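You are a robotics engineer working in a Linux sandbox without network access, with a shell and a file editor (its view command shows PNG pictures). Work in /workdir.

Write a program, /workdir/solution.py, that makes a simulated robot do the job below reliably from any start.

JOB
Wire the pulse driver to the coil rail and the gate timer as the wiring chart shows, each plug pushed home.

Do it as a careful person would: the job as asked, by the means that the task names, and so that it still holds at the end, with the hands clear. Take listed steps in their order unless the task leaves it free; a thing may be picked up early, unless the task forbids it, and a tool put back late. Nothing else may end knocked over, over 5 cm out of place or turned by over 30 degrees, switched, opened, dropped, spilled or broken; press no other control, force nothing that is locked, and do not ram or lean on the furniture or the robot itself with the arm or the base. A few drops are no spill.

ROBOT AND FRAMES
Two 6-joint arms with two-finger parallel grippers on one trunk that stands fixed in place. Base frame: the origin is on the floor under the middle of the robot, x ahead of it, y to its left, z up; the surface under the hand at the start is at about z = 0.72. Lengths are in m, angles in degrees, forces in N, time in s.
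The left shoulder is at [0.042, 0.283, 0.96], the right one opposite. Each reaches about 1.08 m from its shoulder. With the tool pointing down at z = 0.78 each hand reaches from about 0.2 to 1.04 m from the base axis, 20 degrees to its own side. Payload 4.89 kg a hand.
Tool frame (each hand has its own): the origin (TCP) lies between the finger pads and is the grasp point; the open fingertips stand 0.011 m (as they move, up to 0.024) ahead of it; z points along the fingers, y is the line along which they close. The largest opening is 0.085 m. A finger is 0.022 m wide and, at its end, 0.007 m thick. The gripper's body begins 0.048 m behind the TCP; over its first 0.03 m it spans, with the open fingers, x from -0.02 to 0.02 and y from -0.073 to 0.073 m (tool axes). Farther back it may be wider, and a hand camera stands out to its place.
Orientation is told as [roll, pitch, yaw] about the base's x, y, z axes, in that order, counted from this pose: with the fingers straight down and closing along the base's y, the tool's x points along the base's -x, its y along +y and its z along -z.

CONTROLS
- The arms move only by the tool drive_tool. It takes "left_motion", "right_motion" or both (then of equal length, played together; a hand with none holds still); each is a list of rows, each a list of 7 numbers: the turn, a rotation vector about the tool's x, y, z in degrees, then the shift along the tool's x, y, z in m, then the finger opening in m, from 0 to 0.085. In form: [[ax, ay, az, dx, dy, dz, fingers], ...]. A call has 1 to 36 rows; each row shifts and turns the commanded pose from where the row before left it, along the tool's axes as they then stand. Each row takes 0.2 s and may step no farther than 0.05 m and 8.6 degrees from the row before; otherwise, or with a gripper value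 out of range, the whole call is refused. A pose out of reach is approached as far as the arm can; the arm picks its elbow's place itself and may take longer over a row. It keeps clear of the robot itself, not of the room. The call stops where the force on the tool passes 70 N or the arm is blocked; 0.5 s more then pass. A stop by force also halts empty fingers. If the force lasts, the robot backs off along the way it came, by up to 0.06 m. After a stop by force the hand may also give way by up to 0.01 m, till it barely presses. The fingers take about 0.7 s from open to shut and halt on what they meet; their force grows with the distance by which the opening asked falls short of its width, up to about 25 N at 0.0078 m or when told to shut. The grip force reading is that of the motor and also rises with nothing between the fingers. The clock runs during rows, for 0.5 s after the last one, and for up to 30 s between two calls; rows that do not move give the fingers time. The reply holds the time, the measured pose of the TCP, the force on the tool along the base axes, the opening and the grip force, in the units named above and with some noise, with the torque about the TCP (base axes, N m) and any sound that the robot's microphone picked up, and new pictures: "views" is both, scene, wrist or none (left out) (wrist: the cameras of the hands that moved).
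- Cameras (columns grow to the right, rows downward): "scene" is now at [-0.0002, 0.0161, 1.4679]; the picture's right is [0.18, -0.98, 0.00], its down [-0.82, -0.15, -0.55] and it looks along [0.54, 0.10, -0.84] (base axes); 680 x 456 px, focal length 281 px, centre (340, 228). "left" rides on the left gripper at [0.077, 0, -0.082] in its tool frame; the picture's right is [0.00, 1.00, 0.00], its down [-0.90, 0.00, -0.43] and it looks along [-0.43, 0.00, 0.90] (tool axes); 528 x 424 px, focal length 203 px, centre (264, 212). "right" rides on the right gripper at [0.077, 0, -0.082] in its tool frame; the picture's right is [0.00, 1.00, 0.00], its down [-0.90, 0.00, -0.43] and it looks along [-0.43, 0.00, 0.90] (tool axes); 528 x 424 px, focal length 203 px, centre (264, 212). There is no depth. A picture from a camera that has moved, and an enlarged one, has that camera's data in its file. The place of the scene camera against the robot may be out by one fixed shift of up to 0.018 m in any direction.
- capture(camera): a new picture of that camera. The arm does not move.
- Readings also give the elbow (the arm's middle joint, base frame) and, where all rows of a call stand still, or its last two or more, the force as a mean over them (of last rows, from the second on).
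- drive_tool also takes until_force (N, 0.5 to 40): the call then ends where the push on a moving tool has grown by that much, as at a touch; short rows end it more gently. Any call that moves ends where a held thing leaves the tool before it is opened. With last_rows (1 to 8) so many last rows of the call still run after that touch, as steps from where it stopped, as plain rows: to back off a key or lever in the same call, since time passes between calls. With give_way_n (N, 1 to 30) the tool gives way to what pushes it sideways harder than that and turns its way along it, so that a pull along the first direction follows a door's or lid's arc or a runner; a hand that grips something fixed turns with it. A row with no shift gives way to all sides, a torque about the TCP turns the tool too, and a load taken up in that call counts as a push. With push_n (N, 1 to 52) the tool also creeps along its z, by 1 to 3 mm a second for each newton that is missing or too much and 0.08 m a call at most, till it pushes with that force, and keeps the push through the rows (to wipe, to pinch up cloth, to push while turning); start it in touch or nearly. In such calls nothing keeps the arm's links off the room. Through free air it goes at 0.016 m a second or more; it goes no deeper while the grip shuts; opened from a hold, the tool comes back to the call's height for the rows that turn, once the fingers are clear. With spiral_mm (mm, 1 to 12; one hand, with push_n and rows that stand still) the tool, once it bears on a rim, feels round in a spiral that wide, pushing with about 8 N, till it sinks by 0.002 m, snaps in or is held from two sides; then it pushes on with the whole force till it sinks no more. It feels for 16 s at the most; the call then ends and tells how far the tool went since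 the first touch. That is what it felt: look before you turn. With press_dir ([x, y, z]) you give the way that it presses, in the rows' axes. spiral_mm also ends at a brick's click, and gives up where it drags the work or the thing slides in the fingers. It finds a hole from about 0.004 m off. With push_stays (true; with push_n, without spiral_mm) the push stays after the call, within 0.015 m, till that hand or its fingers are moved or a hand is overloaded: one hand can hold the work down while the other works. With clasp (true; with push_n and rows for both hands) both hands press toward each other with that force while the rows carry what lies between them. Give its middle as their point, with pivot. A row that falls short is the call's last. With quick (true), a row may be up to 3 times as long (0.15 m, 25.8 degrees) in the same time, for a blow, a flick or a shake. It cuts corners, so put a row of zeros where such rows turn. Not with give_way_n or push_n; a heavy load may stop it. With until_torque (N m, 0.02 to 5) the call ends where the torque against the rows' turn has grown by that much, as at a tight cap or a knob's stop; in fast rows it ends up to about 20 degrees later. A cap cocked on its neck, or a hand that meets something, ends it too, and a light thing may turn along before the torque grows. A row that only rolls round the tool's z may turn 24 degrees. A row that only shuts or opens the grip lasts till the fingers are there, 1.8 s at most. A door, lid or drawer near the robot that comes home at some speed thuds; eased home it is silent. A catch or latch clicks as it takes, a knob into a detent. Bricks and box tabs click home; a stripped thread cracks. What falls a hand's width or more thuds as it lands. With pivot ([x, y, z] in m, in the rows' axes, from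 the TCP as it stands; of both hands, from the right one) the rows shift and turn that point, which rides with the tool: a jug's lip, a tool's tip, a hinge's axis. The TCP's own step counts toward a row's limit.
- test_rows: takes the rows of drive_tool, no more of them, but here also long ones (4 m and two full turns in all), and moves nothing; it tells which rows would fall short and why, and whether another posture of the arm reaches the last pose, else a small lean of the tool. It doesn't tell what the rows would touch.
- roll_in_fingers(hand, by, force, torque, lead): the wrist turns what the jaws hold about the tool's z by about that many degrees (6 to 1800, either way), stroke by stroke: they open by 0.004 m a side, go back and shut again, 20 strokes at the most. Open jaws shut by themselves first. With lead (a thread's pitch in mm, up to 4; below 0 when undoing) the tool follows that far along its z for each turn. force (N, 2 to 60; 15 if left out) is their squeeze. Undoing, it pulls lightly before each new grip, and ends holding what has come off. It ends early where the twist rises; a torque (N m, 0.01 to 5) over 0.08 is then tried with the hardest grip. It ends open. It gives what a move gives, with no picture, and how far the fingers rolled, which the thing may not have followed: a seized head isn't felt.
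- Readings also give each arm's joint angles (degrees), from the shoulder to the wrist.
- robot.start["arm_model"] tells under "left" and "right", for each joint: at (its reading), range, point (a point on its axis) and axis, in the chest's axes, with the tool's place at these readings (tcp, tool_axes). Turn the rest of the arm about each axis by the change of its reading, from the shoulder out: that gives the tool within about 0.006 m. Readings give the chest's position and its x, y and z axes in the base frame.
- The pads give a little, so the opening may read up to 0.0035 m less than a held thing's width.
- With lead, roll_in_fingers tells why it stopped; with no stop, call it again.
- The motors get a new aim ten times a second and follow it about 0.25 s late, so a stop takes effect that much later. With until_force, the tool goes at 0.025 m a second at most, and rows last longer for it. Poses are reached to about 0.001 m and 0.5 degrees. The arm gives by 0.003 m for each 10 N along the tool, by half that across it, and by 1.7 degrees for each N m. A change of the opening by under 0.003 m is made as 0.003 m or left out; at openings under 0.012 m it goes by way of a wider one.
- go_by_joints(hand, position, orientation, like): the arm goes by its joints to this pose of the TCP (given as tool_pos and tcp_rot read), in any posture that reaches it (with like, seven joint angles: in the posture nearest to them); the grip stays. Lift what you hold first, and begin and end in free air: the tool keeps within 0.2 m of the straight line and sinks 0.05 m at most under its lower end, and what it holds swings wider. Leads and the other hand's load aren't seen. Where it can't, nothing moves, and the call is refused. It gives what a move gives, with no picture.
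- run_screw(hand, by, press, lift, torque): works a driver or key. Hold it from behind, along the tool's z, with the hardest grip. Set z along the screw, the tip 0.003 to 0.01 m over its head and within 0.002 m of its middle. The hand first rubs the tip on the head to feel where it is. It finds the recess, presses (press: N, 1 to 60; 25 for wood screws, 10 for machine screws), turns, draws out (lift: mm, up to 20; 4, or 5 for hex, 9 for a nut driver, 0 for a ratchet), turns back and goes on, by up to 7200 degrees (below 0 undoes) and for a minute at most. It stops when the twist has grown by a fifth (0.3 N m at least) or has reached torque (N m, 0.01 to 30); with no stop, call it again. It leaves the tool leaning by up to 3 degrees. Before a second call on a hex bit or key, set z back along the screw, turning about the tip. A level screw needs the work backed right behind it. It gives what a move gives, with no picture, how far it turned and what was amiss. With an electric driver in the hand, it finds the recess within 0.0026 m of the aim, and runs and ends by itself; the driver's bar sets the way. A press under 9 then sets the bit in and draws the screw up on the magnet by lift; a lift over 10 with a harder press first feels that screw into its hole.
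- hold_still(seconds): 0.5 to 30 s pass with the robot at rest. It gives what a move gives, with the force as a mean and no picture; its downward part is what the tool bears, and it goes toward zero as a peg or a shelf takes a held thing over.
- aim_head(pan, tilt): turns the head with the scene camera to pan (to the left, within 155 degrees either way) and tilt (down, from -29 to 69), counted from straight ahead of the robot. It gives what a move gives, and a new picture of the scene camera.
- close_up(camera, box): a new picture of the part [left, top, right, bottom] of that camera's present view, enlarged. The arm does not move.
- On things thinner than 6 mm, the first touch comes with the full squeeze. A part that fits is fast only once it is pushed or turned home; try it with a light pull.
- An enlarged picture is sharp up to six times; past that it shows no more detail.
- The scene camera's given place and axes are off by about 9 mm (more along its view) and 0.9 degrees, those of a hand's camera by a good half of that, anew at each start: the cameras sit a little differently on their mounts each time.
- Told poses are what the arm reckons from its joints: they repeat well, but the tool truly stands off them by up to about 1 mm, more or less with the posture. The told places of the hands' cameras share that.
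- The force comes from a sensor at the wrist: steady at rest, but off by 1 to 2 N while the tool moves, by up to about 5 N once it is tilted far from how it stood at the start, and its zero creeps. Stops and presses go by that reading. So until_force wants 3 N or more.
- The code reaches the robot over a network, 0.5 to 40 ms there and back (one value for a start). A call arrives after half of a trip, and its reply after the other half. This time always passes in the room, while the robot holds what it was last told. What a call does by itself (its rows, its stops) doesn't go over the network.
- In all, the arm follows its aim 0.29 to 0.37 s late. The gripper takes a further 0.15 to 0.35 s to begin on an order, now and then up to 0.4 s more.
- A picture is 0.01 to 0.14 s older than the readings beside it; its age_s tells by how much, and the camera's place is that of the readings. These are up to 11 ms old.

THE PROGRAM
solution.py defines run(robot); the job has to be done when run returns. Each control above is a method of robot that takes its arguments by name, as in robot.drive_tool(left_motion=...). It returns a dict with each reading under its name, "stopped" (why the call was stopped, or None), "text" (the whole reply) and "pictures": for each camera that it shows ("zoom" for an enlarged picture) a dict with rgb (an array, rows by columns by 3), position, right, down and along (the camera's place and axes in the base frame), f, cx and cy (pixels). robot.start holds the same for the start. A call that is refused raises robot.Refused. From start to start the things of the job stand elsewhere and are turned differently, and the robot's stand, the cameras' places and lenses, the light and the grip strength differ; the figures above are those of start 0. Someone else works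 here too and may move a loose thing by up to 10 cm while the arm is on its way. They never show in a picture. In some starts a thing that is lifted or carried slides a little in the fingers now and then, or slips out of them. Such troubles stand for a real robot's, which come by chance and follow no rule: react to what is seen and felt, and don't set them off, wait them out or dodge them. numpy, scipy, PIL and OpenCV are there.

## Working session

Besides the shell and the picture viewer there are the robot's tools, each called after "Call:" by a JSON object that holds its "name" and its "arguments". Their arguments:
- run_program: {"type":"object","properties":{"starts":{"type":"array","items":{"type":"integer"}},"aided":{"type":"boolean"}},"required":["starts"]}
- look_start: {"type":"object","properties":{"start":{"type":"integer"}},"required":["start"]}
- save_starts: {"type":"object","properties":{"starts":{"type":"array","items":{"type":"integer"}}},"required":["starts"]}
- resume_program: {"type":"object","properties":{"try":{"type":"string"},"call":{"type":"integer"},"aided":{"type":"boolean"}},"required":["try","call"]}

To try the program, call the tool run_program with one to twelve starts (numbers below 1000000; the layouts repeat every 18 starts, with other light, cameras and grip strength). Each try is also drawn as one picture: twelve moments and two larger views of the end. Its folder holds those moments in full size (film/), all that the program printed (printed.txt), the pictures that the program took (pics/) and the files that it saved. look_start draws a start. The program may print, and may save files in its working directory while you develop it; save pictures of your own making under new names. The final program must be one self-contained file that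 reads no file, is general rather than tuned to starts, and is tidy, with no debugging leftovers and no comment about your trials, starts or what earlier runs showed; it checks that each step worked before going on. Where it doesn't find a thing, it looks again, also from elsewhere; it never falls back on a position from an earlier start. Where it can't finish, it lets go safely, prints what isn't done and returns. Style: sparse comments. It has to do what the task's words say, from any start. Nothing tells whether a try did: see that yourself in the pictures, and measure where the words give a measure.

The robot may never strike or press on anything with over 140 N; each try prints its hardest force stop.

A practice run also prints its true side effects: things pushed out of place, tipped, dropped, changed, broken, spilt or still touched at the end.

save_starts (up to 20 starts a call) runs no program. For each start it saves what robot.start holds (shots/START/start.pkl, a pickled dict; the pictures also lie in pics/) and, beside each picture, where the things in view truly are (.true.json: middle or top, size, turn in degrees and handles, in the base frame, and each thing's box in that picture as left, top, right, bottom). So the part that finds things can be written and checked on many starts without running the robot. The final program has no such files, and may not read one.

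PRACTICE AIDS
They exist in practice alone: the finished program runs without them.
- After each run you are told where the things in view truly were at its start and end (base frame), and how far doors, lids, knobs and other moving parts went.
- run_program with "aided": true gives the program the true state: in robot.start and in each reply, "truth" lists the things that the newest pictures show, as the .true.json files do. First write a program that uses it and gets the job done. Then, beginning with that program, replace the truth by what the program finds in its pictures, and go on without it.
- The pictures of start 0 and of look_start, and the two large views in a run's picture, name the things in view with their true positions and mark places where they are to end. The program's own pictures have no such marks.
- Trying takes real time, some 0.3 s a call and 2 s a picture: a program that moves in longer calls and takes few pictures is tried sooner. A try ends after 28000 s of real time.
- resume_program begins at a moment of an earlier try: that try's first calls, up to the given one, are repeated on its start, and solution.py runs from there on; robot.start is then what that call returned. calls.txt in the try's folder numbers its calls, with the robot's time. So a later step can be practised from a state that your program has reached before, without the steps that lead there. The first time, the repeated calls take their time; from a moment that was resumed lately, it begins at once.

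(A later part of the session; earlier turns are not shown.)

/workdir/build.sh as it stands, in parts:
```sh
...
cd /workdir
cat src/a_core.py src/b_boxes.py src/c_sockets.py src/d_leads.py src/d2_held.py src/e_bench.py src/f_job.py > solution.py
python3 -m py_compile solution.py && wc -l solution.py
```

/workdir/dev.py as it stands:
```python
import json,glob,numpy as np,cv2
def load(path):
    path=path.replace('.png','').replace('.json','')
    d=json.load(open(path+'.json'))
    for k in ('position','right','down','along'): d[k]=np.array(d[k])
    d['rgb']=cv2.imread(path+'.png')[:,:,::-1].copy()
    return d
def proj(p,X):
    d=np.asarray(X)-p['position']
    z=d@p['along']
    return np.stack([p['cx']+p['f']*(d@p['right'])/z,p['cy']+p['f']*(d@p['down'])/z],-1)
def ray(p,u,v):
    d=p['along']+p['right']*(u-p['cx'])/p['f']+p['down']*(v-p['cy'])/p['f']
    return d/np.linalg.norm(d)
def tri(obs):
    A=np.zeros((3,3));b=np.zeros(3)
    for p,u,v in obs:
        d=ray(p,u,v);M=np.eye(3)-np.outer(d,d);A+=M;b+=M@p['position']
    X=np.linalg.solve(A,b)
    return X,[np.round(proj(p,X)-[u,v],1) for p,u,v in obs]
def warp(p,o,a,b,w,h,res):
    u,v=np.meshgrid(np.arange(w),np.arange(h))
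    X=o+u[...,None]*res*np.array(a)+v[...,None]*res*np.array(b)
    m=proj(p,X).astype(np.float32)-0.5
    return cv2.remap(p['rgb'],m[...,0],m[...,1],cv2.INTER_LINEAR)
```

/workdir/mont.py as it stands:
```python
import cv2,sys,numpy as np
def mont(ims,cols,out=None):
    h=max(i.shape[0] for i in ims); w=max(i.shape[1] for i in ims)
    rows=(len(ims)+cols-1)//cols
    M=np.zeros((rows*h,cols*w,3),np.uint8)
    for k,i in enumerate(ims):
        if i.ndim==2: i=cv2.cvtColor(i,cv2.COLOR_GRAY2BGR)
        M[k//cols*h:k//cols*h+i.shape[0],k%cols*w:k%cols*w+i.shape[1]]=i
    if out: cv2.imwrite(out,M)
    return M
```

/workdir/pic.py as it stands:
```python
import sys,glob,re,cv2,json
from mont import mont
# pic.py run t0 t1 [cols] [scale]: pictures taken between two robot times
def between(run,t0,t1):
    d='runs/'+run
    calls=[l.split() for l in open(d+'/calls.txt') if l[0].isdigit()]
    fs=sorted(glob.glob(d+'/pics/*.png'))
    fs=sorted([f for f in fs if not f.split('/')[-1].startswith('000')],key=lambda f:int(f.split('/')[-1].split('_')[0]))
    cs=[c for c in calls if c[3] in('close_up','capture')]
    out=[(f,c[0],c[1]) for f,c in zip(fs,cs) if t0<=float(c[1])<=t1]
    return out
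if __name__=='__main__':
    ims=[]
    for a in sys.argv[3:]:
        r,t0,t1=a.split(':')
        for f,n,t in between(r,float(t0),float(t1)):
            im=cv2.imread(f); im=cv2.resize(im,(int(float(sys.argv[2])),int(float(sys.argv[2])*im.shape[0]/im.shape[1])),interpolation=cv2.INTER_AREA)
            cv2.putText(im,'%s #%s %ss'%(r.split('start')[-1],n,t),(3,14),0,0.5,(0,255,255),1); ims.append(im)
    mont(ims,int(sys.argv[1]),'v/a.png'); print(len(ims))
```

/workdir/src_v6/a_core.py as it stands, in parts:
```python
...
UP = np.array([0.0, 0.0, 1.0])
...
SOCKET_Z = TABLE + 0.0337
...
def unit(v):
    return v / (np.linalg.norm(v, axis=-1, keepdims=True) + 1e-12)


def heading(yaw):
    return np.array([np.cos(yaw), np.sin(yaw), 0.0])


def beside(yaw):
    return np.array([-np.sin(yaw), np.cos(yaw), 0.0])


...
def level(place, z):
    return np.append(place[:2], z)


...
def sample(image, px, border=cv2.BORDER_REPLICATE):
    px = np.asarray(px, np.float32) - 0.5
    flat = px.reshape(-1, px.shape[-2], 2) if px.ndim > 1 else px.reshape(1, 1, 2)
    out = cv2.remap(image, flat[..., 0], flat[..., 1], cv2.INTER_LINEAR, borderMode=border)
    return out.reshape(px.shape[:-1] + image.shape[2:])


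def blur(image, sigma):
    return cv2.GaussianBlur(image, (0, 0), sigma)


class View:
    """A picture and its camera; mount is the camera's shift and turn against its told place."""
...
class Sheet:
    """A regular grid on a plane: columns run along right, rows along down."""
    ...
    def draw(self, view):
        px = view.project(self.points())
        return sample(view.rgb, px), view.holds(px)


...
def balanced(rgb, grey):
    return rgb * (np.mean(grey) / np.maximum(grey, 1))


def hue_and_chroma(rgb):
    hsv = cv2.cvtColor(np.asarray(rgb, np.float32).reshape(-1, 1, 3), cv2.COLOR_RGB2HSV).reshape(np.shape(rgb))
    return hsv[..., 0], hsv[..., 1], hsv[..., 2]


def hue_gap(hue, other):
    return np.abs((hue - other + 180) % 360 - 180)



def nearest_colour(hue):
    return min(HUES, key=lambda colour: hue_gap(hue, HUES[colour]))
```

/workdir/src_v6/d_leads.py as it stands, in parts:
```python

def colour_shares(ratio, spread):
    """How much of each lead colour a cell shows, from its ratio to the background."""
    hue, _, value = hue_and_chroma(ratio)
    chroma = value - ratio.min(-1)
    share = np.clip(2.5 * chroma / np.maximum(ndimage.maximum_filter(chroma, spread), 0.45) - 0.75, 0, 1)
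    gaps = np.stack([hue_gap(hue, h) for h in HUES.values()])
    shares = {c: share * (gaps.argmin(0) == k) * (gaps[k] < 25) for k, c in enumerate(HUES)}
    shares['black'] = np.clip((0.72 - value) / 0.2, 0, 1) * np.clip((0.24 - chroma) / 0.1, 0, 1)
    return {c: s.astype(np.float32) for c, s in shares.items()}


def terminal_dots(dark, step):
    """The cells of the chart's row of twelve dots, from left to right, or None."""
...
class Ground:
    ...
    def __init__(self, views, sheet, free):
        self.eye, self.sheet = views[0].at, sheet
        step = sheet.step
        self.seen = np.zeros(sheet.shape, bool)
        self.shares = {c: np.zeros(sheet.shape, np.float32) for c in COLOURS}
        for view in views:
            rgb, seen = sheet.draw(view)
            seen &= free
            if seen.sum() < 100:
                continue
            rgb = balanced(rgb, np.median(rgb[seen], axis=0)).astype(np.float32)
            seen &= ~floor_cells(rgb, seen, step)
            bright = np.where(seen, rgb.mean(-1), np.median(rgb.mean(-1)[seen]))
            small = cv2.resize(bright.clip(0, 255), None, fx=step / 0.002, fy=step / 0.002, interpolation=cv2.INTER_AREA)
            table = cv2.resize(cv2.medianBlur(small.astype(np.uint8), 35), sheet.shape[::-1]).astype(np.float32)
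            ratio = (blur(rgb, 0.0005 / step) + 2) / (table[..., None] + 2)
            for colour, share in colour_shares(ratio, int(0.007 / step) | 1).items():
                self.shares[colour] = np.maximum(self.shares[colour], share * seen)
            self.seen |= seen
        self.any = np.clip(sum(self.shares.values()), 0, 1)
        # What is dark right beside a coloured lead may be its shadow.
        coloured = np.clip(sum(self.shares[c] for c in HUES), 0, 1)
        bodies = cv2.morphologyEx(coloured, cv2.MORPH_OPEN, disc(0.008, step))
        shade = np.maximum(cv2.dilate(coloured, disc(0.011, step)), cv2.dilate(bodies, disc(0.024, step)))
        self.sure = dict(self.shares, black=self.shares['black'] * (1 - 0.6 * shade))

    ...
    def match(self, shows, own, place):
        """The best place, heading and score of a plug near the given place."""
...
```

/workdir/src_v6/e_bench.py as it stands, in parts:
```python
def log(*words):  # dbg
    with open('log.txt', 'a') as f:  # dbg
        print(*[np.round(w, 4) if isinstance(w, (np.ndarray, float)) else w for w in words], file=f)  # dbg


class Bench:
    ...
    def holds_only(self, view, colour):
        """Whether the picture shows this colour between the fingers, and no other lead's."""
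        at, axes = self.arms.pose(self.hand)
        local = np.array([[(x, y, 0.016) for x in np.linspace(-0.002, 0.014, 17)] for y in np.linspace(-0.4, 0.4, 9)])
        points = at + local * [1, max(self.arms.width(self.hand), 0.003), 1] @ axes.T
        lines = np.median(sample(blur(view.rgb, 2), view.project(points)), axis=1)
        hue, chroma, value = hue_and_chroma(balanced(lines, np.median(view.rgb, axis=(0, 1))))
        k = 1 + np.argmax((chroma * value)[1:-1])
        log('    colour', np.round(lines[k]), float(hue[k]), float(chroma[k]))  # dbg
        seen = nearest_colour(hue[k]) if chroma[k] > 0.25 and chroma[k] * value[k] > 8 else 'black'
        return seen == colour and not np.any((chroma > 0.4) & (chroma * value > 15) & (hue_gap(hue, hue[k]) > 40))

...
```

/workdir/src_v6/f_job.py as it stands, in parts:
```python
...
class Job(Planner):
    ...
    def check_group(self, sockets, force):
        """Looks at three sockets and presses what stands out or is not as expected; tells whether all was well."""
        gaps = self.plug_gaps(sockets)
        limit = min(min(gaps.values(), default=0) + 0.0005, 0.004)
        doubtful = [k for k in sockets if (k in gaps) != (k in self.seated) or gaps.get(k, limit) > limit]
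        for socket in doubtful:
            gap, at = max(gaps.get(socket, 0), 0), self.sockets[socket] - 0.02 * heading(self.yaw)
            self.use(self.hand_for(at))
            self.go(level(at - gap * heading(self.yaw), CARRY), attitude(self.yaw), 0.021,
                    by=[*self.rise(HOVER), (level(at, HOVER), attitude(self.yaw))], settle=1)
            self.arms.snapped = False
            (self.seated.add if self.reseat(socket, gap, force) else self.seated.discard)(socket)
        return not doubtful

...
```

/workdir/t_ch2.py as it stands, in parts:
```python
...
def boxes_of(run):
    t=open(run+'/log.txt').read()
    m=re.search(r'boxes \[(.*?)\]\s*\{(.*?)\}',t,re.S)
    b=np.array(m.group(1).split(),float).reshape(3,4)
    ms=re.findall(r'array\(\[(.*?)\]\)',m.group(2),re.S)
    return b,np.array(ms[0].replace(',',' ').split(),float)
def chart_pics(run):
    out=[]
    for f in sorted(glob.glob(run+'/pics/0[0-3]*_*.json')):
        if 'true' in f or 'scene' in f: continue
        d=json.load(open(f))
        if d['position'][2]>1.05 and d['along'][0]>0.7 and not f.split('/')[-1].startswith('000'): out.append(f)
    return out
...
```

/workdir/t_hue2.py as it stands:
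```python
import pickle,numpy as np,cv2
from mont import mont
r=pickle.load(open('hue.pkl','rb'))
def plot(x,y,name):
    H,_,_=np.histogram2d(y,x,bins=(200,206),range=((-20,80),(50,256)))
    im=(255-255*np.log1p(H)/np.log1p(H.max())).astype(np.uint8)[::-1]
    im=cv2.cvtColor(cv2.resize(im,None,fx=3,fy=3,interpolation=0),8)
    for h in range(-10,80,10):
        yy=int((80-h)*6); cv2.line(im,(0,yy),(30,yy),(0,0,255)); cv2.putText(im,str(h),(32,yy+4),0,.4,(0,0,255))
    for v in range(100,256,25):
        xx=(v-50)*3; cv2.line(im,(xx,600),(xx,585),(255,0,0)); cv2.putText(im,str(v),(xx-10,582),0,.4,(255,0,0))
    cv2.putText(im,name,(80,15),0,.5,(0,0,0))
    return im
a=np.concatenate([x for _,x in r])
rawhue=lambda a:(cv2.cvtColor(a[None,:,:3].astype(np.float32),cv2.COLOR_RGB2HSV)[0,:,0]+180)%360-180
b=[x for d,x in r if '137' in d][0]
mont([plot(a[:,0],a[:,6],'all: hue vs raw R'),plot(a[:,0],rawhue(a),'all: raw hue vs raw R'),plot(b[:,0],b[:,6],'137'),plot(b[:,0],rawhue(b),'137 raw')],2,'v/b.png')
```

View /workdir/v/b.png

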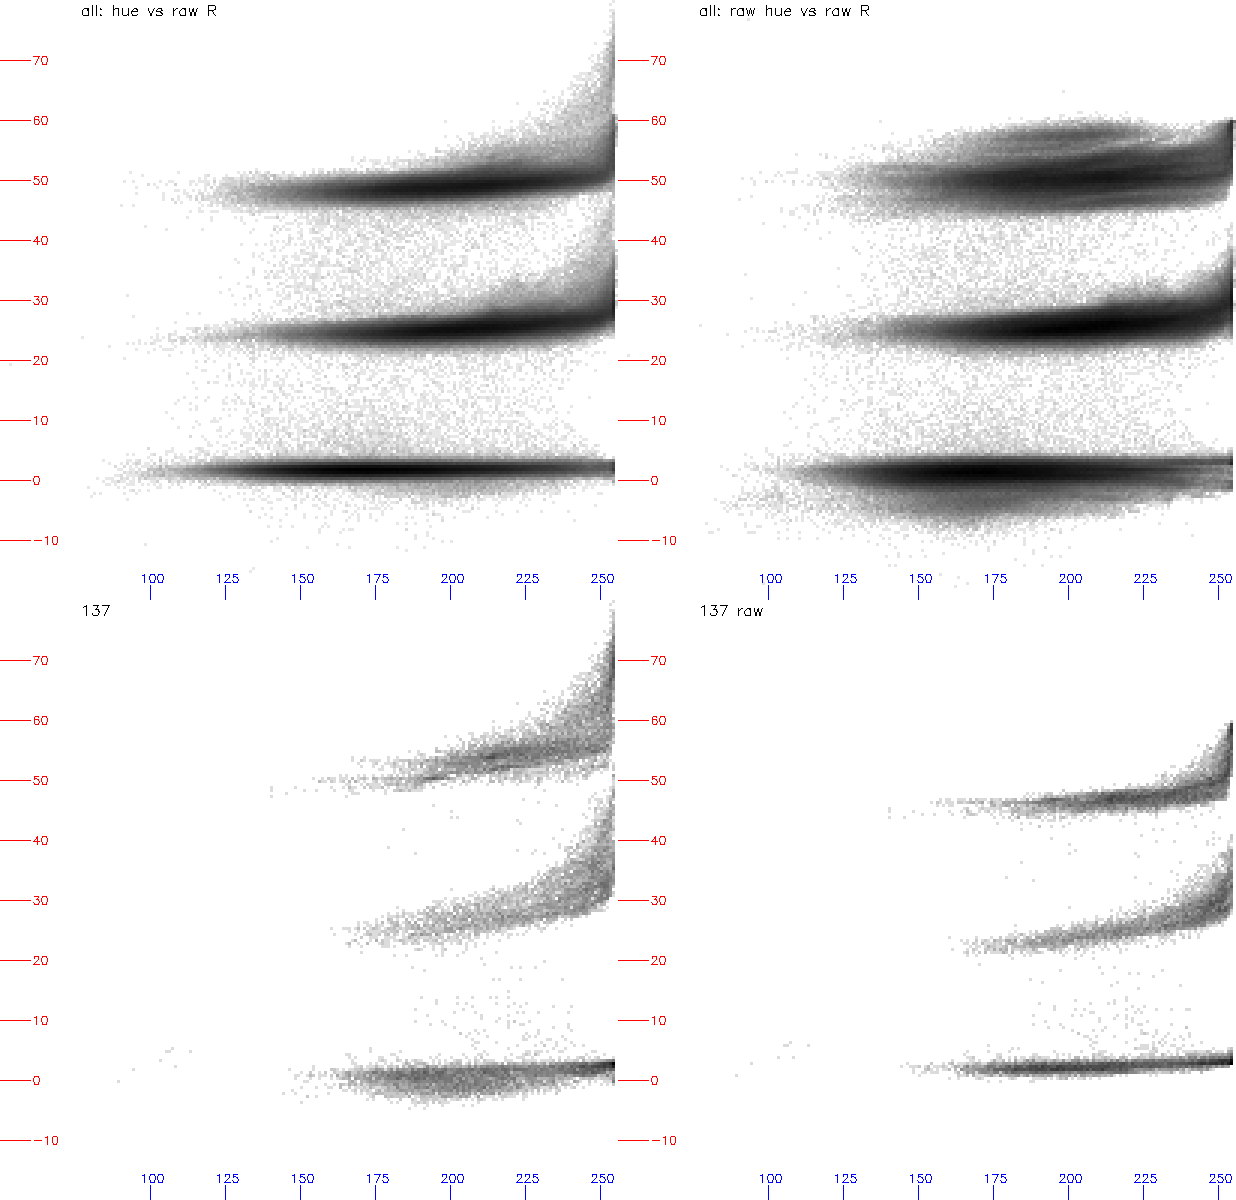

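```bash
cd /workdir && cat > t_hue3.py <<'EOF'
exec(open('t_hue2.py').read().split("a=np.conc")[0])
a=np.concatenate([x for _,x in r])
def hue(a,k,lo,p):
    rgb=a[:,:3]; g=a[:,3:6]
    f=lambda x:x+k*np.clip((x-lo)/(255-lo),0,1)**p
    rgb=f(rgb)*(g.mean(1,keepdims=True)/g)
    return (cv2.cvtColor(rgb[None].astype(np.float32),cv2.COLOR_RGB2HSV)[0,:,0]+180)%360-180
mont([plot(a[:,0],hue(a,*p),str(p)) for p in ((30,200,2),(45,200,3),(60,200,3),(60,215,2),(40,170,3),(60,170,4))],3,'v/b.png')
EOF
python3 t_hue3.py
```

```text
(no output)
```

View /workdir/v/b.png

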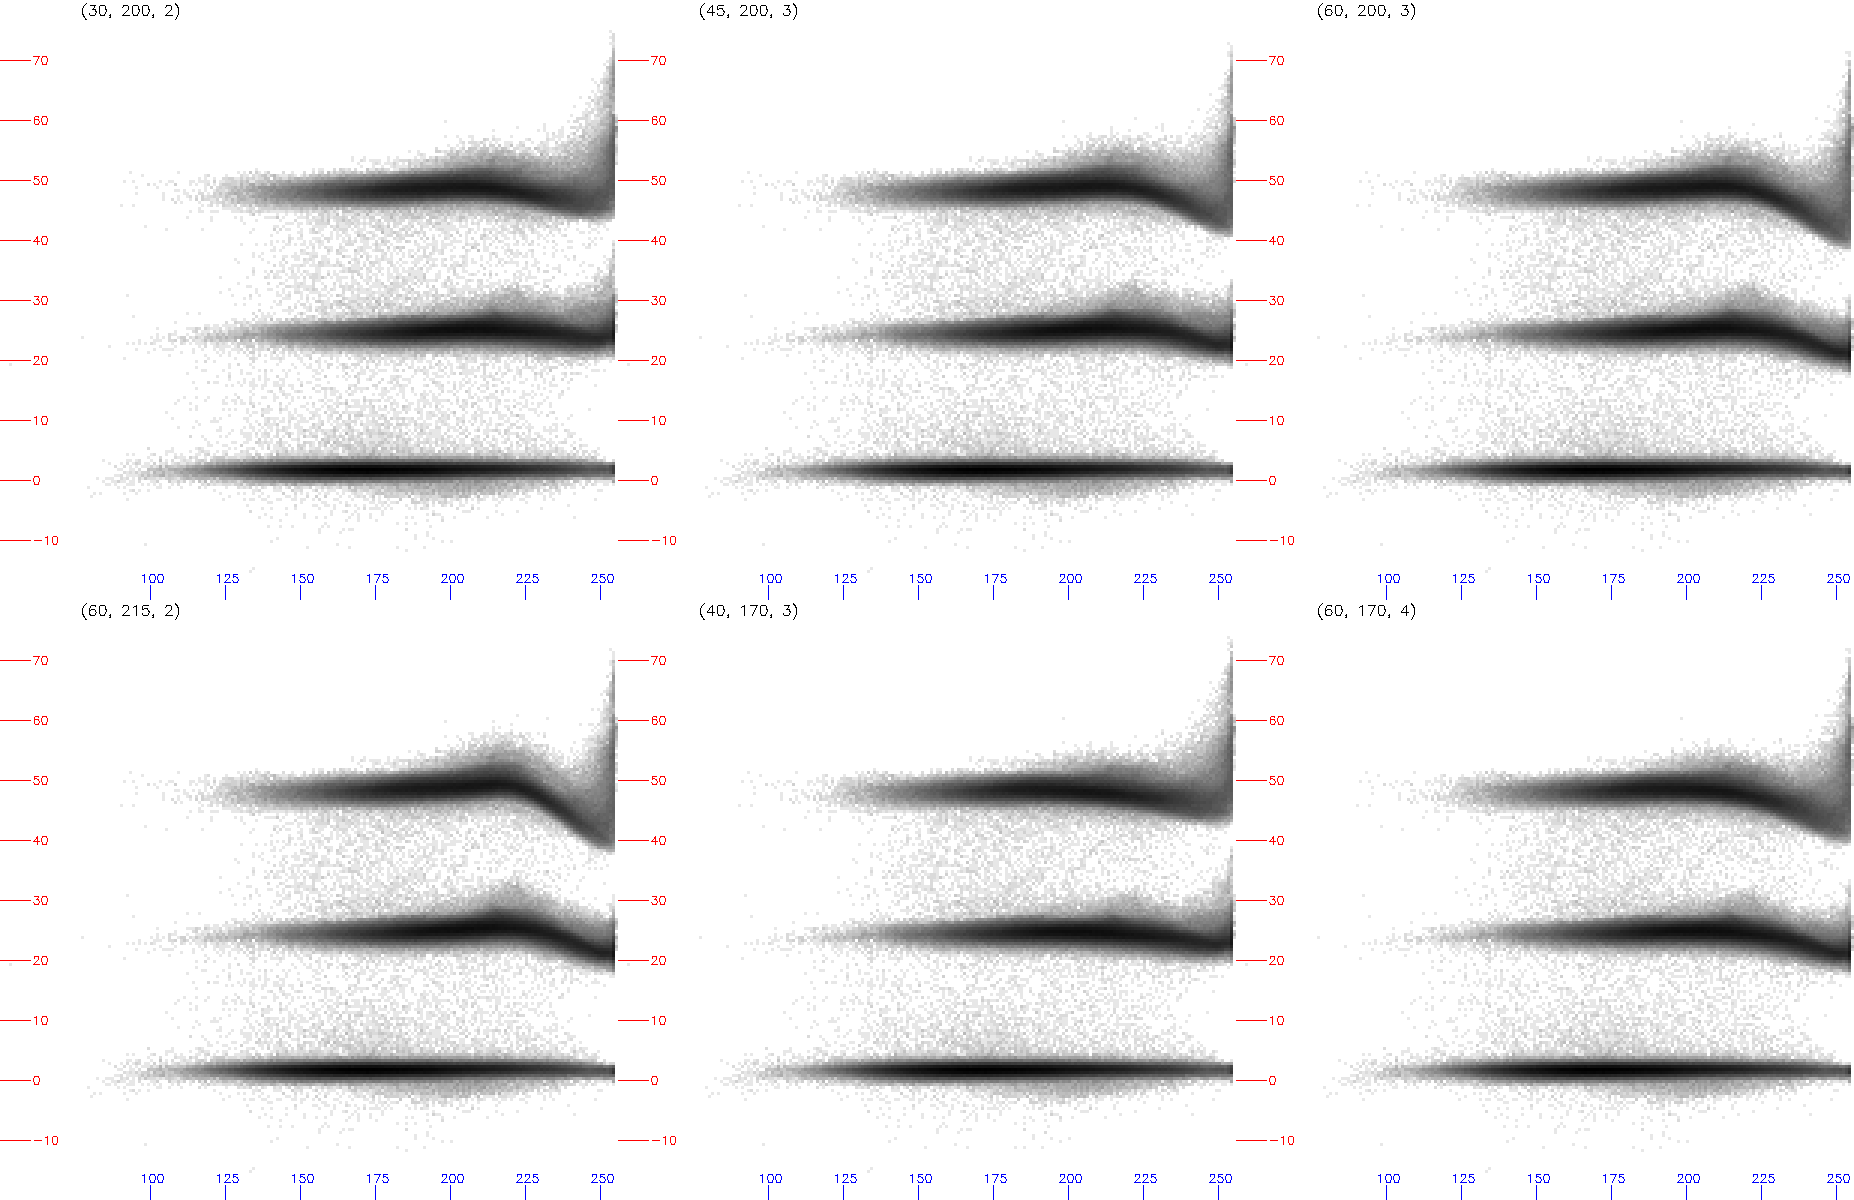

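```bash
cd /workdir && for r in 135 137 146 144; do echo == $r; grep -B6 "TROUBLE.*\(not gripped\|in the way\)" runs/017_start$r/log.txt | cut -c1-170; done; cat t_ch2.py
```

```text
== 135
    pose [ 0.8456 -0.5    -0.5894  2.7002] 0.6373
    grip (81, 0.005, 0.026, np.True_)
 336.2 take green 0.005 True 0.121 0.162 44 0.9576 | l [0.5641, 0.0583, 0.8683] [0.3, -0.1, 43.6] [-0.1, 0.7, 0.3] 0.0236 0.0 None
 343.7 down 0.0008 | l [0.5087, -0.0004, 0.7438] [0.2, -0.1, 44.1] [0.3, 0.6, 0.4] 0.026 0.0 stopped in row 9 (left hand): the force on the tool changed by as much as was
 345.3 shut | l [0.5088, -0.0014, 0.7452] [-0.2, 0.2, 44.1] [2.1, 0.8, 0.4] 0.0124 32.9 None
    colour [ 38.  66. 120.] 220.1971 0.682
 345.3 TROUBLE the green plug was not gripped | l [0.5088, -0.0014, 0.7452] [-0.2, 0.2, 44.1] [2.1, 0.8, 0.4] 0.0124 32.9 None
    grip (81, 0.005, 0.026, np.True_)
 360.5 take green 0.005 True 0.131 0.158 41 0.9604 | l [0.5604, 0.0513, 0.8701] [-0.2, 0.0, 41.9] [0.2, -0.2, -0.1] 0.024 0.0 None
 364.8 down 0.0007 | l [0.4994, -0.0057, 0.7437] [0.0, 0.0, 41.1] [0.1, 0.3, 0.7] 0.0268 0.0 stopped in row 9 (left hand): the force on the tool changed by as much as was
 366.4 shut | l [0.4996, -0.0056, 0.7449] [-0.1, 0.0, 41.0] [1.4, 0.5, 0.8] 0.012 32.9 None
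    colour [ 40.  71. 130.] 219.5231 0.695
 366.4 TROUBLE the green plug was not gripped | l [0.4996, -0.0056, 0.7449] [-0.1, 0.0, 41.0] [1.4, 0.5, 0.8] 0.012 32.9 None
== 137
    beneath {'orange': ['red', 'yellow']}
 189.8 target blue ['orange'] True | r [0.5247, -0.0121, 1.0092] [0.4, -0.4, 0.0] [-0.9, 0.3, -0.1] 0.0236 0.1 None
    ways [(27.1, 'orange', 1, 'right'), (27.1, 'orange', -1, 'left')]
 192.7 take orange 0.164 False 0.021 0.06 -20 0.0 | r [0.5515, 0.1027, 0.8695] [0.1, -0.3, 7.8] [-0.8, 0.4, 0.1] 0.0236 0.1 None
 196.8 down 0.0007 | r [0.4617, 0.0887, 0.7437] [0.0, -0.2, -6.0] [-0.9, 0.4, 0.9] 0.0167 0.0 stopped in row 8 (right hand): the force on the tool changed by as much as w
 198.3 shut | r [0.4607, 0.0878, 0.7448] [0.1, 0.2, -6.5] [-0.9, 0.3, 1.3] 0.0124 41.3 None
 198.3 TROUBLE the orange plug was not gripped | r [0.4607, 0.0878, 0.7448] [0.1, 0.2, -6.5] [-0.9, 0.3, 1.3] 0.0124 41.3 None
--
 216.7 gaps {} | r [0.6882, -0.2255, 0.9084] [-0.1, 0.2, -0.1] [-0.6, -0.1, 0.6] 0.0236 0.0 None
    beneath {'orange': ['red', 'yellow']}
 218.8 target blue ['orange'] True | r [0.5255, -0.0111, 1.0091] [-0.2, 0.1, -0.1] [-0.2, 0.0, -0.5] 0.0236 0.1 None
    ways [(27.4, 'orange', 1, 'right'), (28.0, 'orange', -1, 'left')]
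 221.7 take orange 0.158 False 0.1 0.208 34 0.0 | r [0.5395, 0.1097, 0.8695] [-0.2, 0.0, 21.7] [-0.1, 0.3, 0.2] 0.0236 0.1 None
 224.8 down 0.0123 | r [0.4686, 0.0838, 0.7553] [-0.1, 0.1, 16.5] [-0.4, 0.7, 1.9] 0.0167 0.1 stopped in row 4 (right hand): the force on the tool changed by as much as w
 224.8 TROUBLE something is in the way of the orange plug | r [0.4686, 0.0838, 0.7553] [-0.1, 0.1, 16.5] [-0.4, 0.7, 1.9] 0.0167 0.1 stopped in row 4 (right hand): the fo
--
    pose again [-4.8865 -0.6    18.2675  0.    ] 0.709
    grip (38, 0.005, 0.02, np.True_)
 453.8 take black 0.005 True 0.234 0.043 -75 0.767 | r [0.4303, -0.04, 0.8698] [0.2, -0.1, -68.5] [-0.2, 0.4, 0.5] 0.0236 0.0 None
 460.5 down 0.0041 | r [0.3986, 0.0374, 0.7471] [0.1, -0.2, -75.1] [-0.5, -0.2, 1.8] 0.02 0.0 stopped in row 8 (right hand): the force on the tool changed by as much as w
 462.0 shut | r [0.3987, 0.0365, 0.7479] [-0.3, -0.1, -74.6] [0.3, 0.3, 1.1] 0.0124 41.8 None
    colour [67. 66. 66.] 203.5352 0.2614
 462.0 TROUBLE the black plug was not gripped | r [0.3987, 0.0365, 0.7479] [-0.3, -0.1, -74.6] [0.3, 0.3, 1.1] 0.0124 41.8 None
== 146
 509.4 shut | l [0.3774, 0.341, 0.745] [-0.2, -0.1, 51.4] [-0.4, 0.0, 0.6] 0.0125 30.4 None
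    colour [25. 26. 28.] 231.2956 0.1047
    pose [-1.0000e-04  4.0000e-01  3.2934e+00  1.5001e+00] 0.5525
    grip (34, 0.005, 0.02, np.False_)
 512.6 take black 0.005 False 0.16 0.012 -69 0.8664 | r [0.4012, -0.0208, 0.8689] [0.2, -0.3, -68.5] [0.3, 0.3, 0.4] 0.0239 0.0 None
 516.2 down 0.0107 | r [0.3762, 0.0575, 0.7537] [0.2, 0.0, -69.0] [0.5, 0.3, 0.0] 0.02 0.0 stopped in row 5 (right hand): the force on the tool changed by as much as was 
 516.2 TROUBLE something is in the way of the black plug | r [0.3762, 0.0575, 0.7537] [0.2, 0.0, -69.0] [0.5, 0.3, 0.0] 0.02 0.0 stopped in row 5 (right hand): the force 
    grip (-5, 0.005, 0.02, np.False_)
 533.0 take black 0.005 False 0.157 0.018 -61 0.8702 | r [0.4104, -0.0115, 0.87] [-0.1, -0.1, -63.9] [0.5, 0.7, 0.3] 0.0239 0.0 None
 537.3 down 0.0012 | r [0.3765, 0.0626, 0.7442] [-0.1, 0.1, -61.0] [0.7, -0.3, 1.3] 0.02 0.0 stopped in row 9 (right hand): the force on the tool changed by as much as wa
 538.8 shut | r [0.3764, 0.0626, 0.745] [0.3, -0.1, -61.0] [0.7, -0.5, 0.1] 0.012 29.9 None
    colour [42. 46. 51.] 217.5192 0.2554
 538.8 TROUBLE the black plug was not gripped | r [0.3764, 0.0626, 0.745] [0.3, -0.1, -61.0] [0.7, -0.5, 0.1] 0.012 29.9 None
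== 144
 268.4 shut | r [0.4117, -0.2432, 0.7445] [0.0, 0.1, -63.4] [0.1, -0.1, -0.6] 0.0121 32.8 None
    colour [125.  46.  46.] 357.5427 0.568
    pose [-0.4891  0.1    -1.0054  4.0003] 0.6023
    grip (15, 0.008, 0.02, np.False_)
 271.6 take red 0.008 False 0.182 0.028 57 0.9897 | l [0.4937, 0.0831, 0.8686] [0.3, 0.1, 56.9] [0.3, 0.6, -0.2] 0.0236 0.1 None
 275.5 down 0.0065 | l [0.4473, 0.0135, 0.7495] [-0.2, -0.1, 56.9] [-0.1, 0.7, 1.3] 0.0196 0.1 stopped in row 6 (left hand): the force on the tool changed by as much as w
 275.5 TROUBLE something is in the way of the red plug | l [0.4473, 0.0135, 0.7495] [-0.2, -0.1, 56.9] [-0.1, 0.7, 1.3] 0.0196 0.1 stopped in row 6 (left hand): the force
import pickle,glob,sys,time,json,re
from dev import load
exec(''.join(open(f'src/{n}.py').read() for n in ('a_core','b_boxes','c_sockets','d_leads')))
def boxes_of(run):
    t=open(run+'/log.txt').read()
    m=re.search(r'boxes \[(.*?)\]\s*\{(.*?)\}',t,re.S)
    b=np.array(m.group(1).split(),float).reshape(3,4)
    ms=re.findall(r'array\(\[(.*?)\]\)',m.group(2),re.S)
    return b,np.array(ms[0].replace(',',' ').split(),float)
def chart_pics(run):
    out=[]
    for f in sorted(glob.glob(run+'/pics/0[0-3]*_*.json')):
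        if 'true' in f or 'scene' in f: continue
        d=json.load(open(f))
        if d['position'][2]>1.05 and d['along'][0]>0.7 and not f.split('/')[-1].startswith('000'): out.append(f)
    return out
if __name__=='__main__':
  rows=[]
  for run in sorted(glob.glob(sys.argv[1])):
    try: b,m=boxes_of(run)
    except Exception as e: continue
    res=[]
    for f,left in zip(chart_pics(run),(0,.06,-.06,0)):
        v=View(load(f),m)
        yaw=b[1,3]
        place=level(b[1,:3]+0.2*heading(yaw)+left*beside(yaw),SOCKET_Z+0.165)
        r=read_chart(v,place,yaw)
        res.append(''.join(c[0] if c!='black' else 'k' for c in r) if r else None)
        if len(sys.argv)>2 and r is None:
            sheet = Sheet(place, -beside(yaw), -unit(UP + 0.35 * heading(yaw)), 0.66, 0.3, 0.001)
            rgb, seen = sheet.draw(v)
            rgb = blur(rgb, 0.8)
            paper = blur(cv2.morphologyEx(rgb, cv2.MORPH_CLOSE, np.ones((25, 25))), 3)
            ratio = (rgb + 2) / (paper + 2)
            dark=(1 - ratio.min(-1)) * seen
            dots = terminal_dots(dark, sheet.step)
            spots = blur(cv2.morphologyEx(dark, cv2.MORPH_OPEN, disc(0.009, sheet.step)), 0.003 / sheet.step)
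            im=rgb.astype(np.uint8).copy()
            if dots is not None:
                for d in dots: cv2.circle(im,tuple(int(x) for x in d),3,(255,0,255),-1)
            rows.append(np.concatenate([im,np.repeat((spots*255).clip(0,255).astype(np.uint8)[...,None],3,-1)],1))
    print(run,res)
  if rows: cv2.imwrite('v/a.png',np.concatenate(rows[::int(sys.argv[2])][:4])[...,::-1])
```

```bash
cd /workdir && python3 pic.py 4 480 017_start135:336:346 017_start135:355:367 017_start137:450:463 017_start146:510:517 017_start146:530:539 017_start144:268:276
```

```text
14
```

View /workdir/v/a.png

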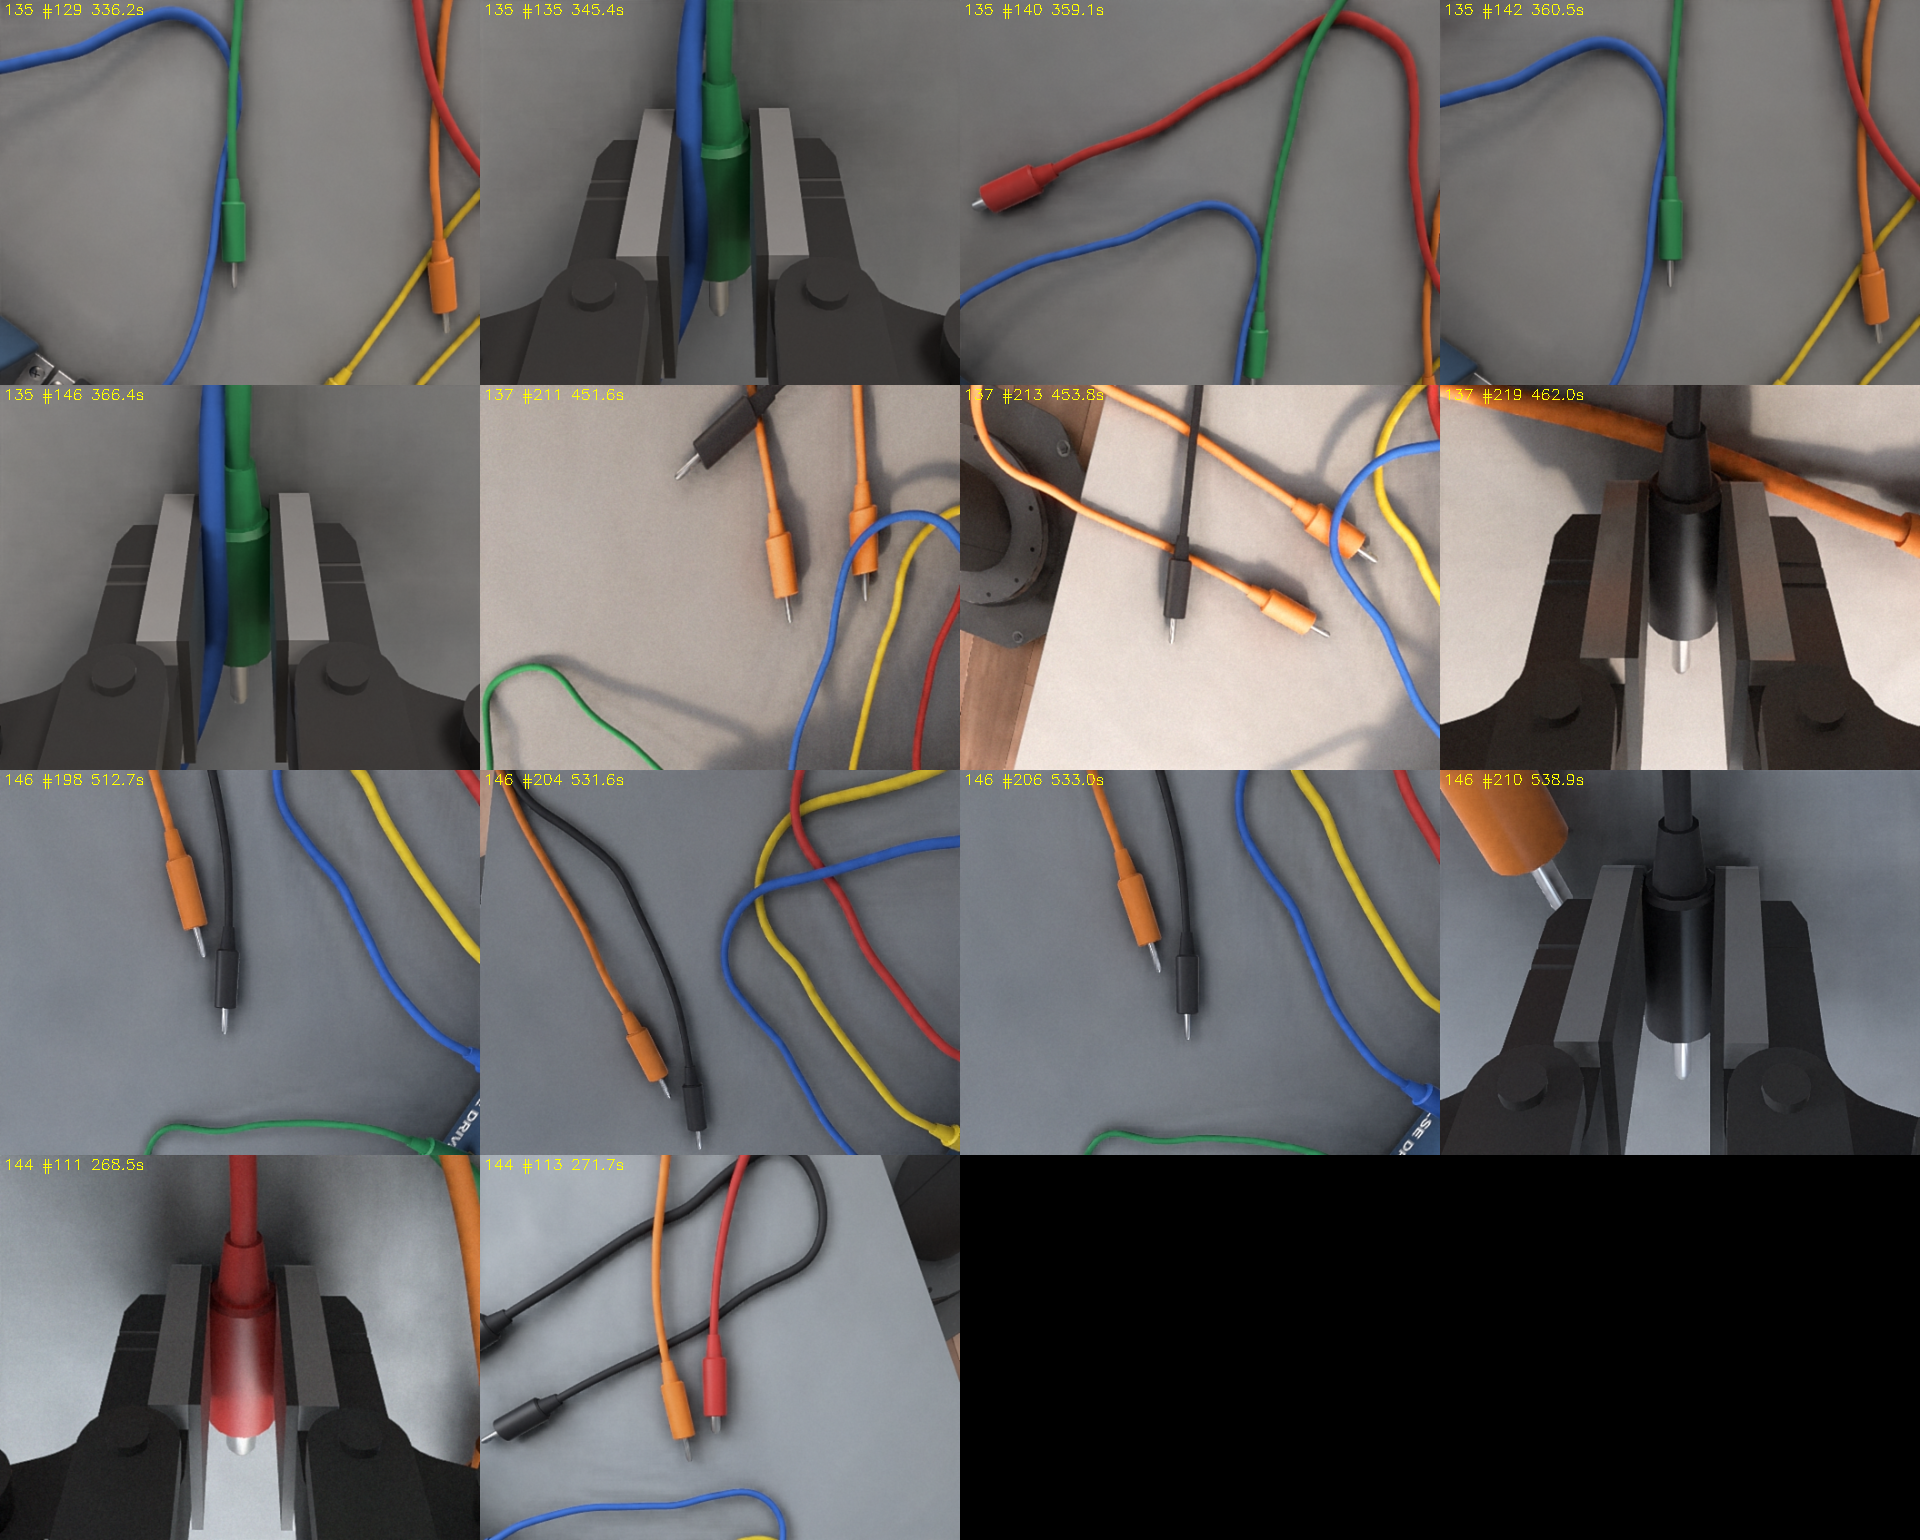

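```bash
cd /workdir && cat > t_col.py <<'EOF'
import glob,re,collections
import numpy as np
rows=collections.defaultdict(list)
for f in sorted(glob.glob('runs/01[2-7]*/log.txt')):
    col=None
    for l in open(f):
        m=re.search(r' take (\w+) ([\d.]+)',l)
        if m: col=m[1]; beh=float(m[2])
        m=re.match(r'\s+colour \[(.*?)\] ([\d.]+) ([\d.]+)',l)
        if m: rows[col].append((float(m[3]),float(m[2]),m[1],beh,f.split('/')[1]))
for c,r in rows.items():
    r.sort()
    print(c,len(r),'hue',np.percentile([(x[1]+60)%360-60 for x in r],[0,2,50,98,100]).round())
    for x in (r[-7:] if c=='black' else r[:5]): print('   ',x)
EOF
python3 t_col.py
cat > t_ch3.py <<'EOF'
exec(open('t_ch2.py').read().split("if __name__")[0])
allr=[]
for run in sorted(glob.glob('runs/0*')):
    try: b,m=boxes_of(run)
    except Exception as e: continue
    for f,left in list(zip(chart_pics(run),(0,.06,-.06,0)))[:1]:
        v=View(load(f),m); yaw=b[1,3]
        place=level(b[1,:3]+0.2*heading(yaw)+left*beside(yaw),SOCKET_Z+0.165)
        sheet = Sheet(place, -beside(yaw), -unit(UP + 0.35 * heading(yaw)), 0.66, 0.3, 0.001)
        rgb, seen = sheet.draw(v)
        rgb = blur(rgb, 0.8)
        paper = blur(cv2.morphologyEx(rgb, cv2.MORPH_CLOSE, np.ones((25, 25))), 3)
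        ratio = (rgb + 2) / (paper + 2)
        dots = terminal_dots((1 - ratio.min(-1)) * seen, sheet.step)
        if dots is None: print(run,'no dots'); continue
        gap = np.median(np.diff(dots[:, 0]))
        stub = np.stack(np.meshgrid(np.linspace(-0.25, 0.25, 17), np.linspace(0.6, 0.75, 4)), -1) * gap
        row=[]
        for dot in dots:
            across = sample(ratio, dot + stub + 0.5).mean(0)
            wire = across[across.min(-1).argmin()]
            row.append(((hue_and_chroma(wire)[0]+60)%360-60,np.ptp(wire)/(1-wire.min()),sample(paper,dot+.5).max()))
        allr.append(row)
a=np.array(allr); print(a.shape)
np.set_printoptions(linewidth=200,suppress=True)
for k,n in enumerate(('hue','colourful','paper')):
    print(n); print(np.percentile(a[...,k],[0,50,100],axis=0).round(2))
EOF
python3 t_ch3.py
```

```text
(70, 12, 3)
hue
[[ -0.23  49.91 218.82  -0.53  50.17 219.07 140.    23.31 -59.45 139.37  24.55 -54.97]
 [  1.    52.51 220.34   1.08  51.68 220.66 144.51  26.4  223.68 144.87  27.25 226.24]
 [  2.71  54.79 223.27   3.01  53.3  223.36 147.08  28.08 298.31 147.37  30.4  294.71]]
colourful
[[0.65 0.9  0.66 0.61 0.92 0.67 0.45 0.87 0.   0.45 0.86 0.  ]
 [0.68 0.92 0.7  0.67 0.94 0.69 0.47 0.9  0.02 0.48 0.89 0.02]
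 [0.82 0.97 0.72 0.76 0.96 0.74 0.5  0.92 0.04 0.51 0.94 0.06]]
paper
[[157.52 157.29 155.98 151.64 150.04 147.6  148.26 150.37 150.96 157.71 162.98 165.27]
 [198.23 196.99 193.35 193.69 195.69 195.62 195.05 196.07 195.25 199.63 204.33 208.07]
 [254.82 250.34 246.55 245.36 248.04 252.47 252.44 252.79 252.63 254.68 254.99 254.99]]Traceback (most recent call last):
  File "/workdir/t_col.py", line 10, in <module>
    if m: rows[col].append((float(m[3]),float(m[2]),m[1],beh,f.split('/')[1]))
                                                         ^^^
NameError: name 'beh' is not defined
```

```bash
cd /workdir && sed -i 's/    col=None/    col=None; beh=0/' t_col.py && python3 t_col.py
```

```text
None 8 hue [ 23.  23.  49. 222. 222.]
    (0.0416, 222.4999, '36. 37. 38.', 0, '012_start5')
    (0.4742, 138.3813, '34. 75. 54.', 0, '012_start7')
    (0.7271, 220.0519, ' 25.  50. 109.', 0, '012_start7')
    (0.7445, 22.9543, '150.  81.  37.', 0, '012_start8')
    (0.7545, 26.4858, '168.  97.  40.', 0, '012_start3')
orange 174 hue [21. 22. 26. 30. 31.]
    (0.5926, 28.0996, '187. 114.  62.', 0.005, '016_start34')
    (0.6164, 21.2517, '99. 57. 34.', 0.005, '016_start23')
    (0.6211, 23.9838, '154.  91.  52.', 0.005, '016_start22')
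    (0.6259, 22.9062, '122.  73.  43.', 0.005, '013_start10')
    (0.6295, 24.4236, '123.  79.  51.', 0.005, '014_start7')
red 118 hue [-3. -1.  2.  4. 48.]
    (0.5156, 0.4403, '91. 42. 41.', 0.005, '016_start21')
    (0.5315, 0.4373, '156.  70.  66.', 0.005, '017_start147')
    (0.5392, 1.7787, '74. 35. 36.', 0.038, '013_start7')
    (0.5556, 1.8325, '113.  53.  58.', 0.005, '013_start7')
    (0.5598, 1.5259, '133.  57.  54.', 0.005, '017_start135')
yellow 93 hue [44. 46. 48. 54. 66.]
    (0.5453, 66.1965, '120. 117.  47.', 0.005, '014_start7')
    (0.586, 51.8989, '134. 122.  49.', 0.005, '014_start13')
    (0.6331, 52.5401, '133. 125.  47.', 0.005, '013_start6')
    (0.6523, 51.2083, '126. 115.  39.', 0.005, '016_start25')
    (0.6675, 53.7906, '220. 201.  57.', 0.005, '016_start25')
blue 109 hue [207. 213. 219. 224. 225.]
    (0.4572, 214.8393, ' 91. 142. 229.', 0.005, '016_start24')
    (0.4894, 215.1081, ' 47.  68. 115.', 0.005, '017_start145')
    (0.4932, 218.6861, ' 49.  68. 109.', 0.005, '013_start6')
    (0.4957, 220.1906, ' 53.  74. 125.', 0.005, '017_start148')
    (0.5052, 224.317, '26. 38. 64.', 0.005, '014_start17')
green 117 hue [132. 136. 143. 157. 220.]
    (0.4075, 144.2393, '34. 70. 50.', 0.005, '016_start32')
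    (0.4166, 134.715, '42. 89. 63.', 0.005, '016_start25')
    (0.4295, 135.8348, '38. 87. 68.', 0.005, '013_start7')
    (0.4434, 137.492, '37. 84. 66.', 0.005, '013_start7')
    (0.4443, 131.793, '37. 87. 64.', 0.005, '013_start7')
black 128 hue [-53. -46. 213. 281. 287.]
    (0.1811, 25.8576, '21. 20. 22.', 0.005, '014_start12')
    (0.1855, 220.9165, '32. 34. 38.', 0.005, '013_start8')
    (0.1903, 203.078, '87. 85. 84.', 0.005, '017_start137')
    (0.2059, 37.4734, '23. 21. 17.', 0.005, '014_start17')
    (0.2167, 354.8981, '8. 6. 6.', 0.005, '017_start139')
    (0.2554, 217.5192, '42. 46. 51.', 0.005, '017_start146')
    (0.2614, 203.5352, '67. 66. 66.', 0.005, '017_start137')
```

```bash
cd /workdir && python3 - <<'EOF'
import re
def sub(path, old, new):
    t=open(path).read(); assert t.count(old)==1,(path,old,t.count(old)); open(path,'w').write(t.replace(old,new))
sub('src/a_core.py','''def hue_gap(hue, other):
    return np.abs((hue - other + 180) % 360 - 180)



def nearest''','''def true_hue(rgb, grey):
    """The hue without the camera's colour cast and its flattening of bright colours."""
    rgb, grey = (v + 45 * np.clip((v - 170) / 85, 0, 1) ** 3 for v in (rgb, grey))
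    return hue_and_chroma(balanced(rgb, grey))[0]


def hue_gap(hue, other):
    return np.abs((hue - other + 180) % 360 - 180)


def nearest''')
sub('src/d_leads.py','''def colour_shares(ratio, spread):
    """How much of each lead colour a cell shows, from its ratio to the background."""
    hue, _, value = hue_and_chroma(ratio)
    chroma = value - ratio.min(-1)
''','''def colour_shares(ratio, hue, spread):
    """How much of each lead colour a cell shows, from its hue and its ratio to the background."""
    value, chroma = ratio.max(-1), np.ptp(ratio, axis=-1)
''')
sub('src/d_leads.py','''            rgb = balanced(rgb, np.median(rgb[seen], axis=0)).astype(np.float32)
''','''            grey = np.median(rgb[seen], axis=0)
            hue = true_hue(blur(rgb, 0.0005 / step), grey)
            rgb = balanced(rgb, grey).astype(np.float32)
''')
sub('src/d_leads.py','colour_shares(ratio, int(0.007','colour_shares(ratio, hue, int(0.007')
sub('src/e_bench.py','''        hue, chroma, value = hue_and_chroma(balanced(lines, np.median(view.rgb, axis=(0, 1))))
''','''        grey = np.median(view.rgb, axis=(0, 1))
        hue, (_, chroma, value) = true_hue(lines, grey), hue_and_chroma(balanced(lines, grey))
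''')
sub('src/e_bench.py','chroma[k] > 0.25 and','chroma[k] > 0.33 and')
sub('src/f_job.py','default=0) + 0.0005, 0.004)','default=0) + 0.00035, 0.004)')
EOF
./build.sh; python3 t_plan.py 017_start137:0,1,2,3,4,5,6,9,10,11 016_start24:0,2 2>&1 | grep -v "time\|=="
```

```text
1665 solution.py
    beneath {}
target red ['yellow'] True
    ways [(4.7, 'yellow', -1, 'right'), (5.9, 'yellow', 1, 'left')]
    beneath {'green': ['red'], 'black': ['red']}
target yellow ['orange'] True
    ways [(4.7, 'orange', 1, 'left'), (4.9, 'orange', -1, 'left')]
    beneath {'green': ['red'], 'black': ['red']}
target red [] True
    beneath {}
target blue ['orange'] True
    ways [(2.0, 'orange', 1, 'left'), (66.6, 'orange', -1, 'left')]
    beneath {}
target blue ['orange'] True
    ways [(1.2, 'orange', -1, 'left'), (1.2, 'orange', 1, 'left')]
    beneath {}
target blue ['orange'] True
    ways [(0.8, 'orange', -1, 'left'), (1.5, 'orange', 1, 'left')]
    beneath {'orange': ['blue']}
target green ['black'] True
    ways [(1.7, 'black', 1, 'left'), (2.1, 'black', -1, 'left')]
    beneath {'orange': ['blue']}
target orange [] False
    ways [(21.5, 'orange', 1, 'left'), (72.6, 'orange', -1, 'left')]
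    beneath {'orange': ['blue']}
target orange [] False
    ways [(7.3, 'orange', -1, 'left'), (22.4, 'orange', 1, 'left')]
    beneath {}
target orange [] True
    beneath {}
target orange ['blue'] True
    ways [(3.7, 'blue', -1, 'left'), (6.0, 'blue', 1, 'left')]
    beneath {'red': ['blue'], 'black': ['blue']}
target blue ['blue', 'red'] True
    ways [(3.5, 'blue', -1, 'left'), (5.2, 'blue', 1, 'right'), (24.8, 'red', -1, 'left'), (25.9, 'red', 1, 'right')]
```

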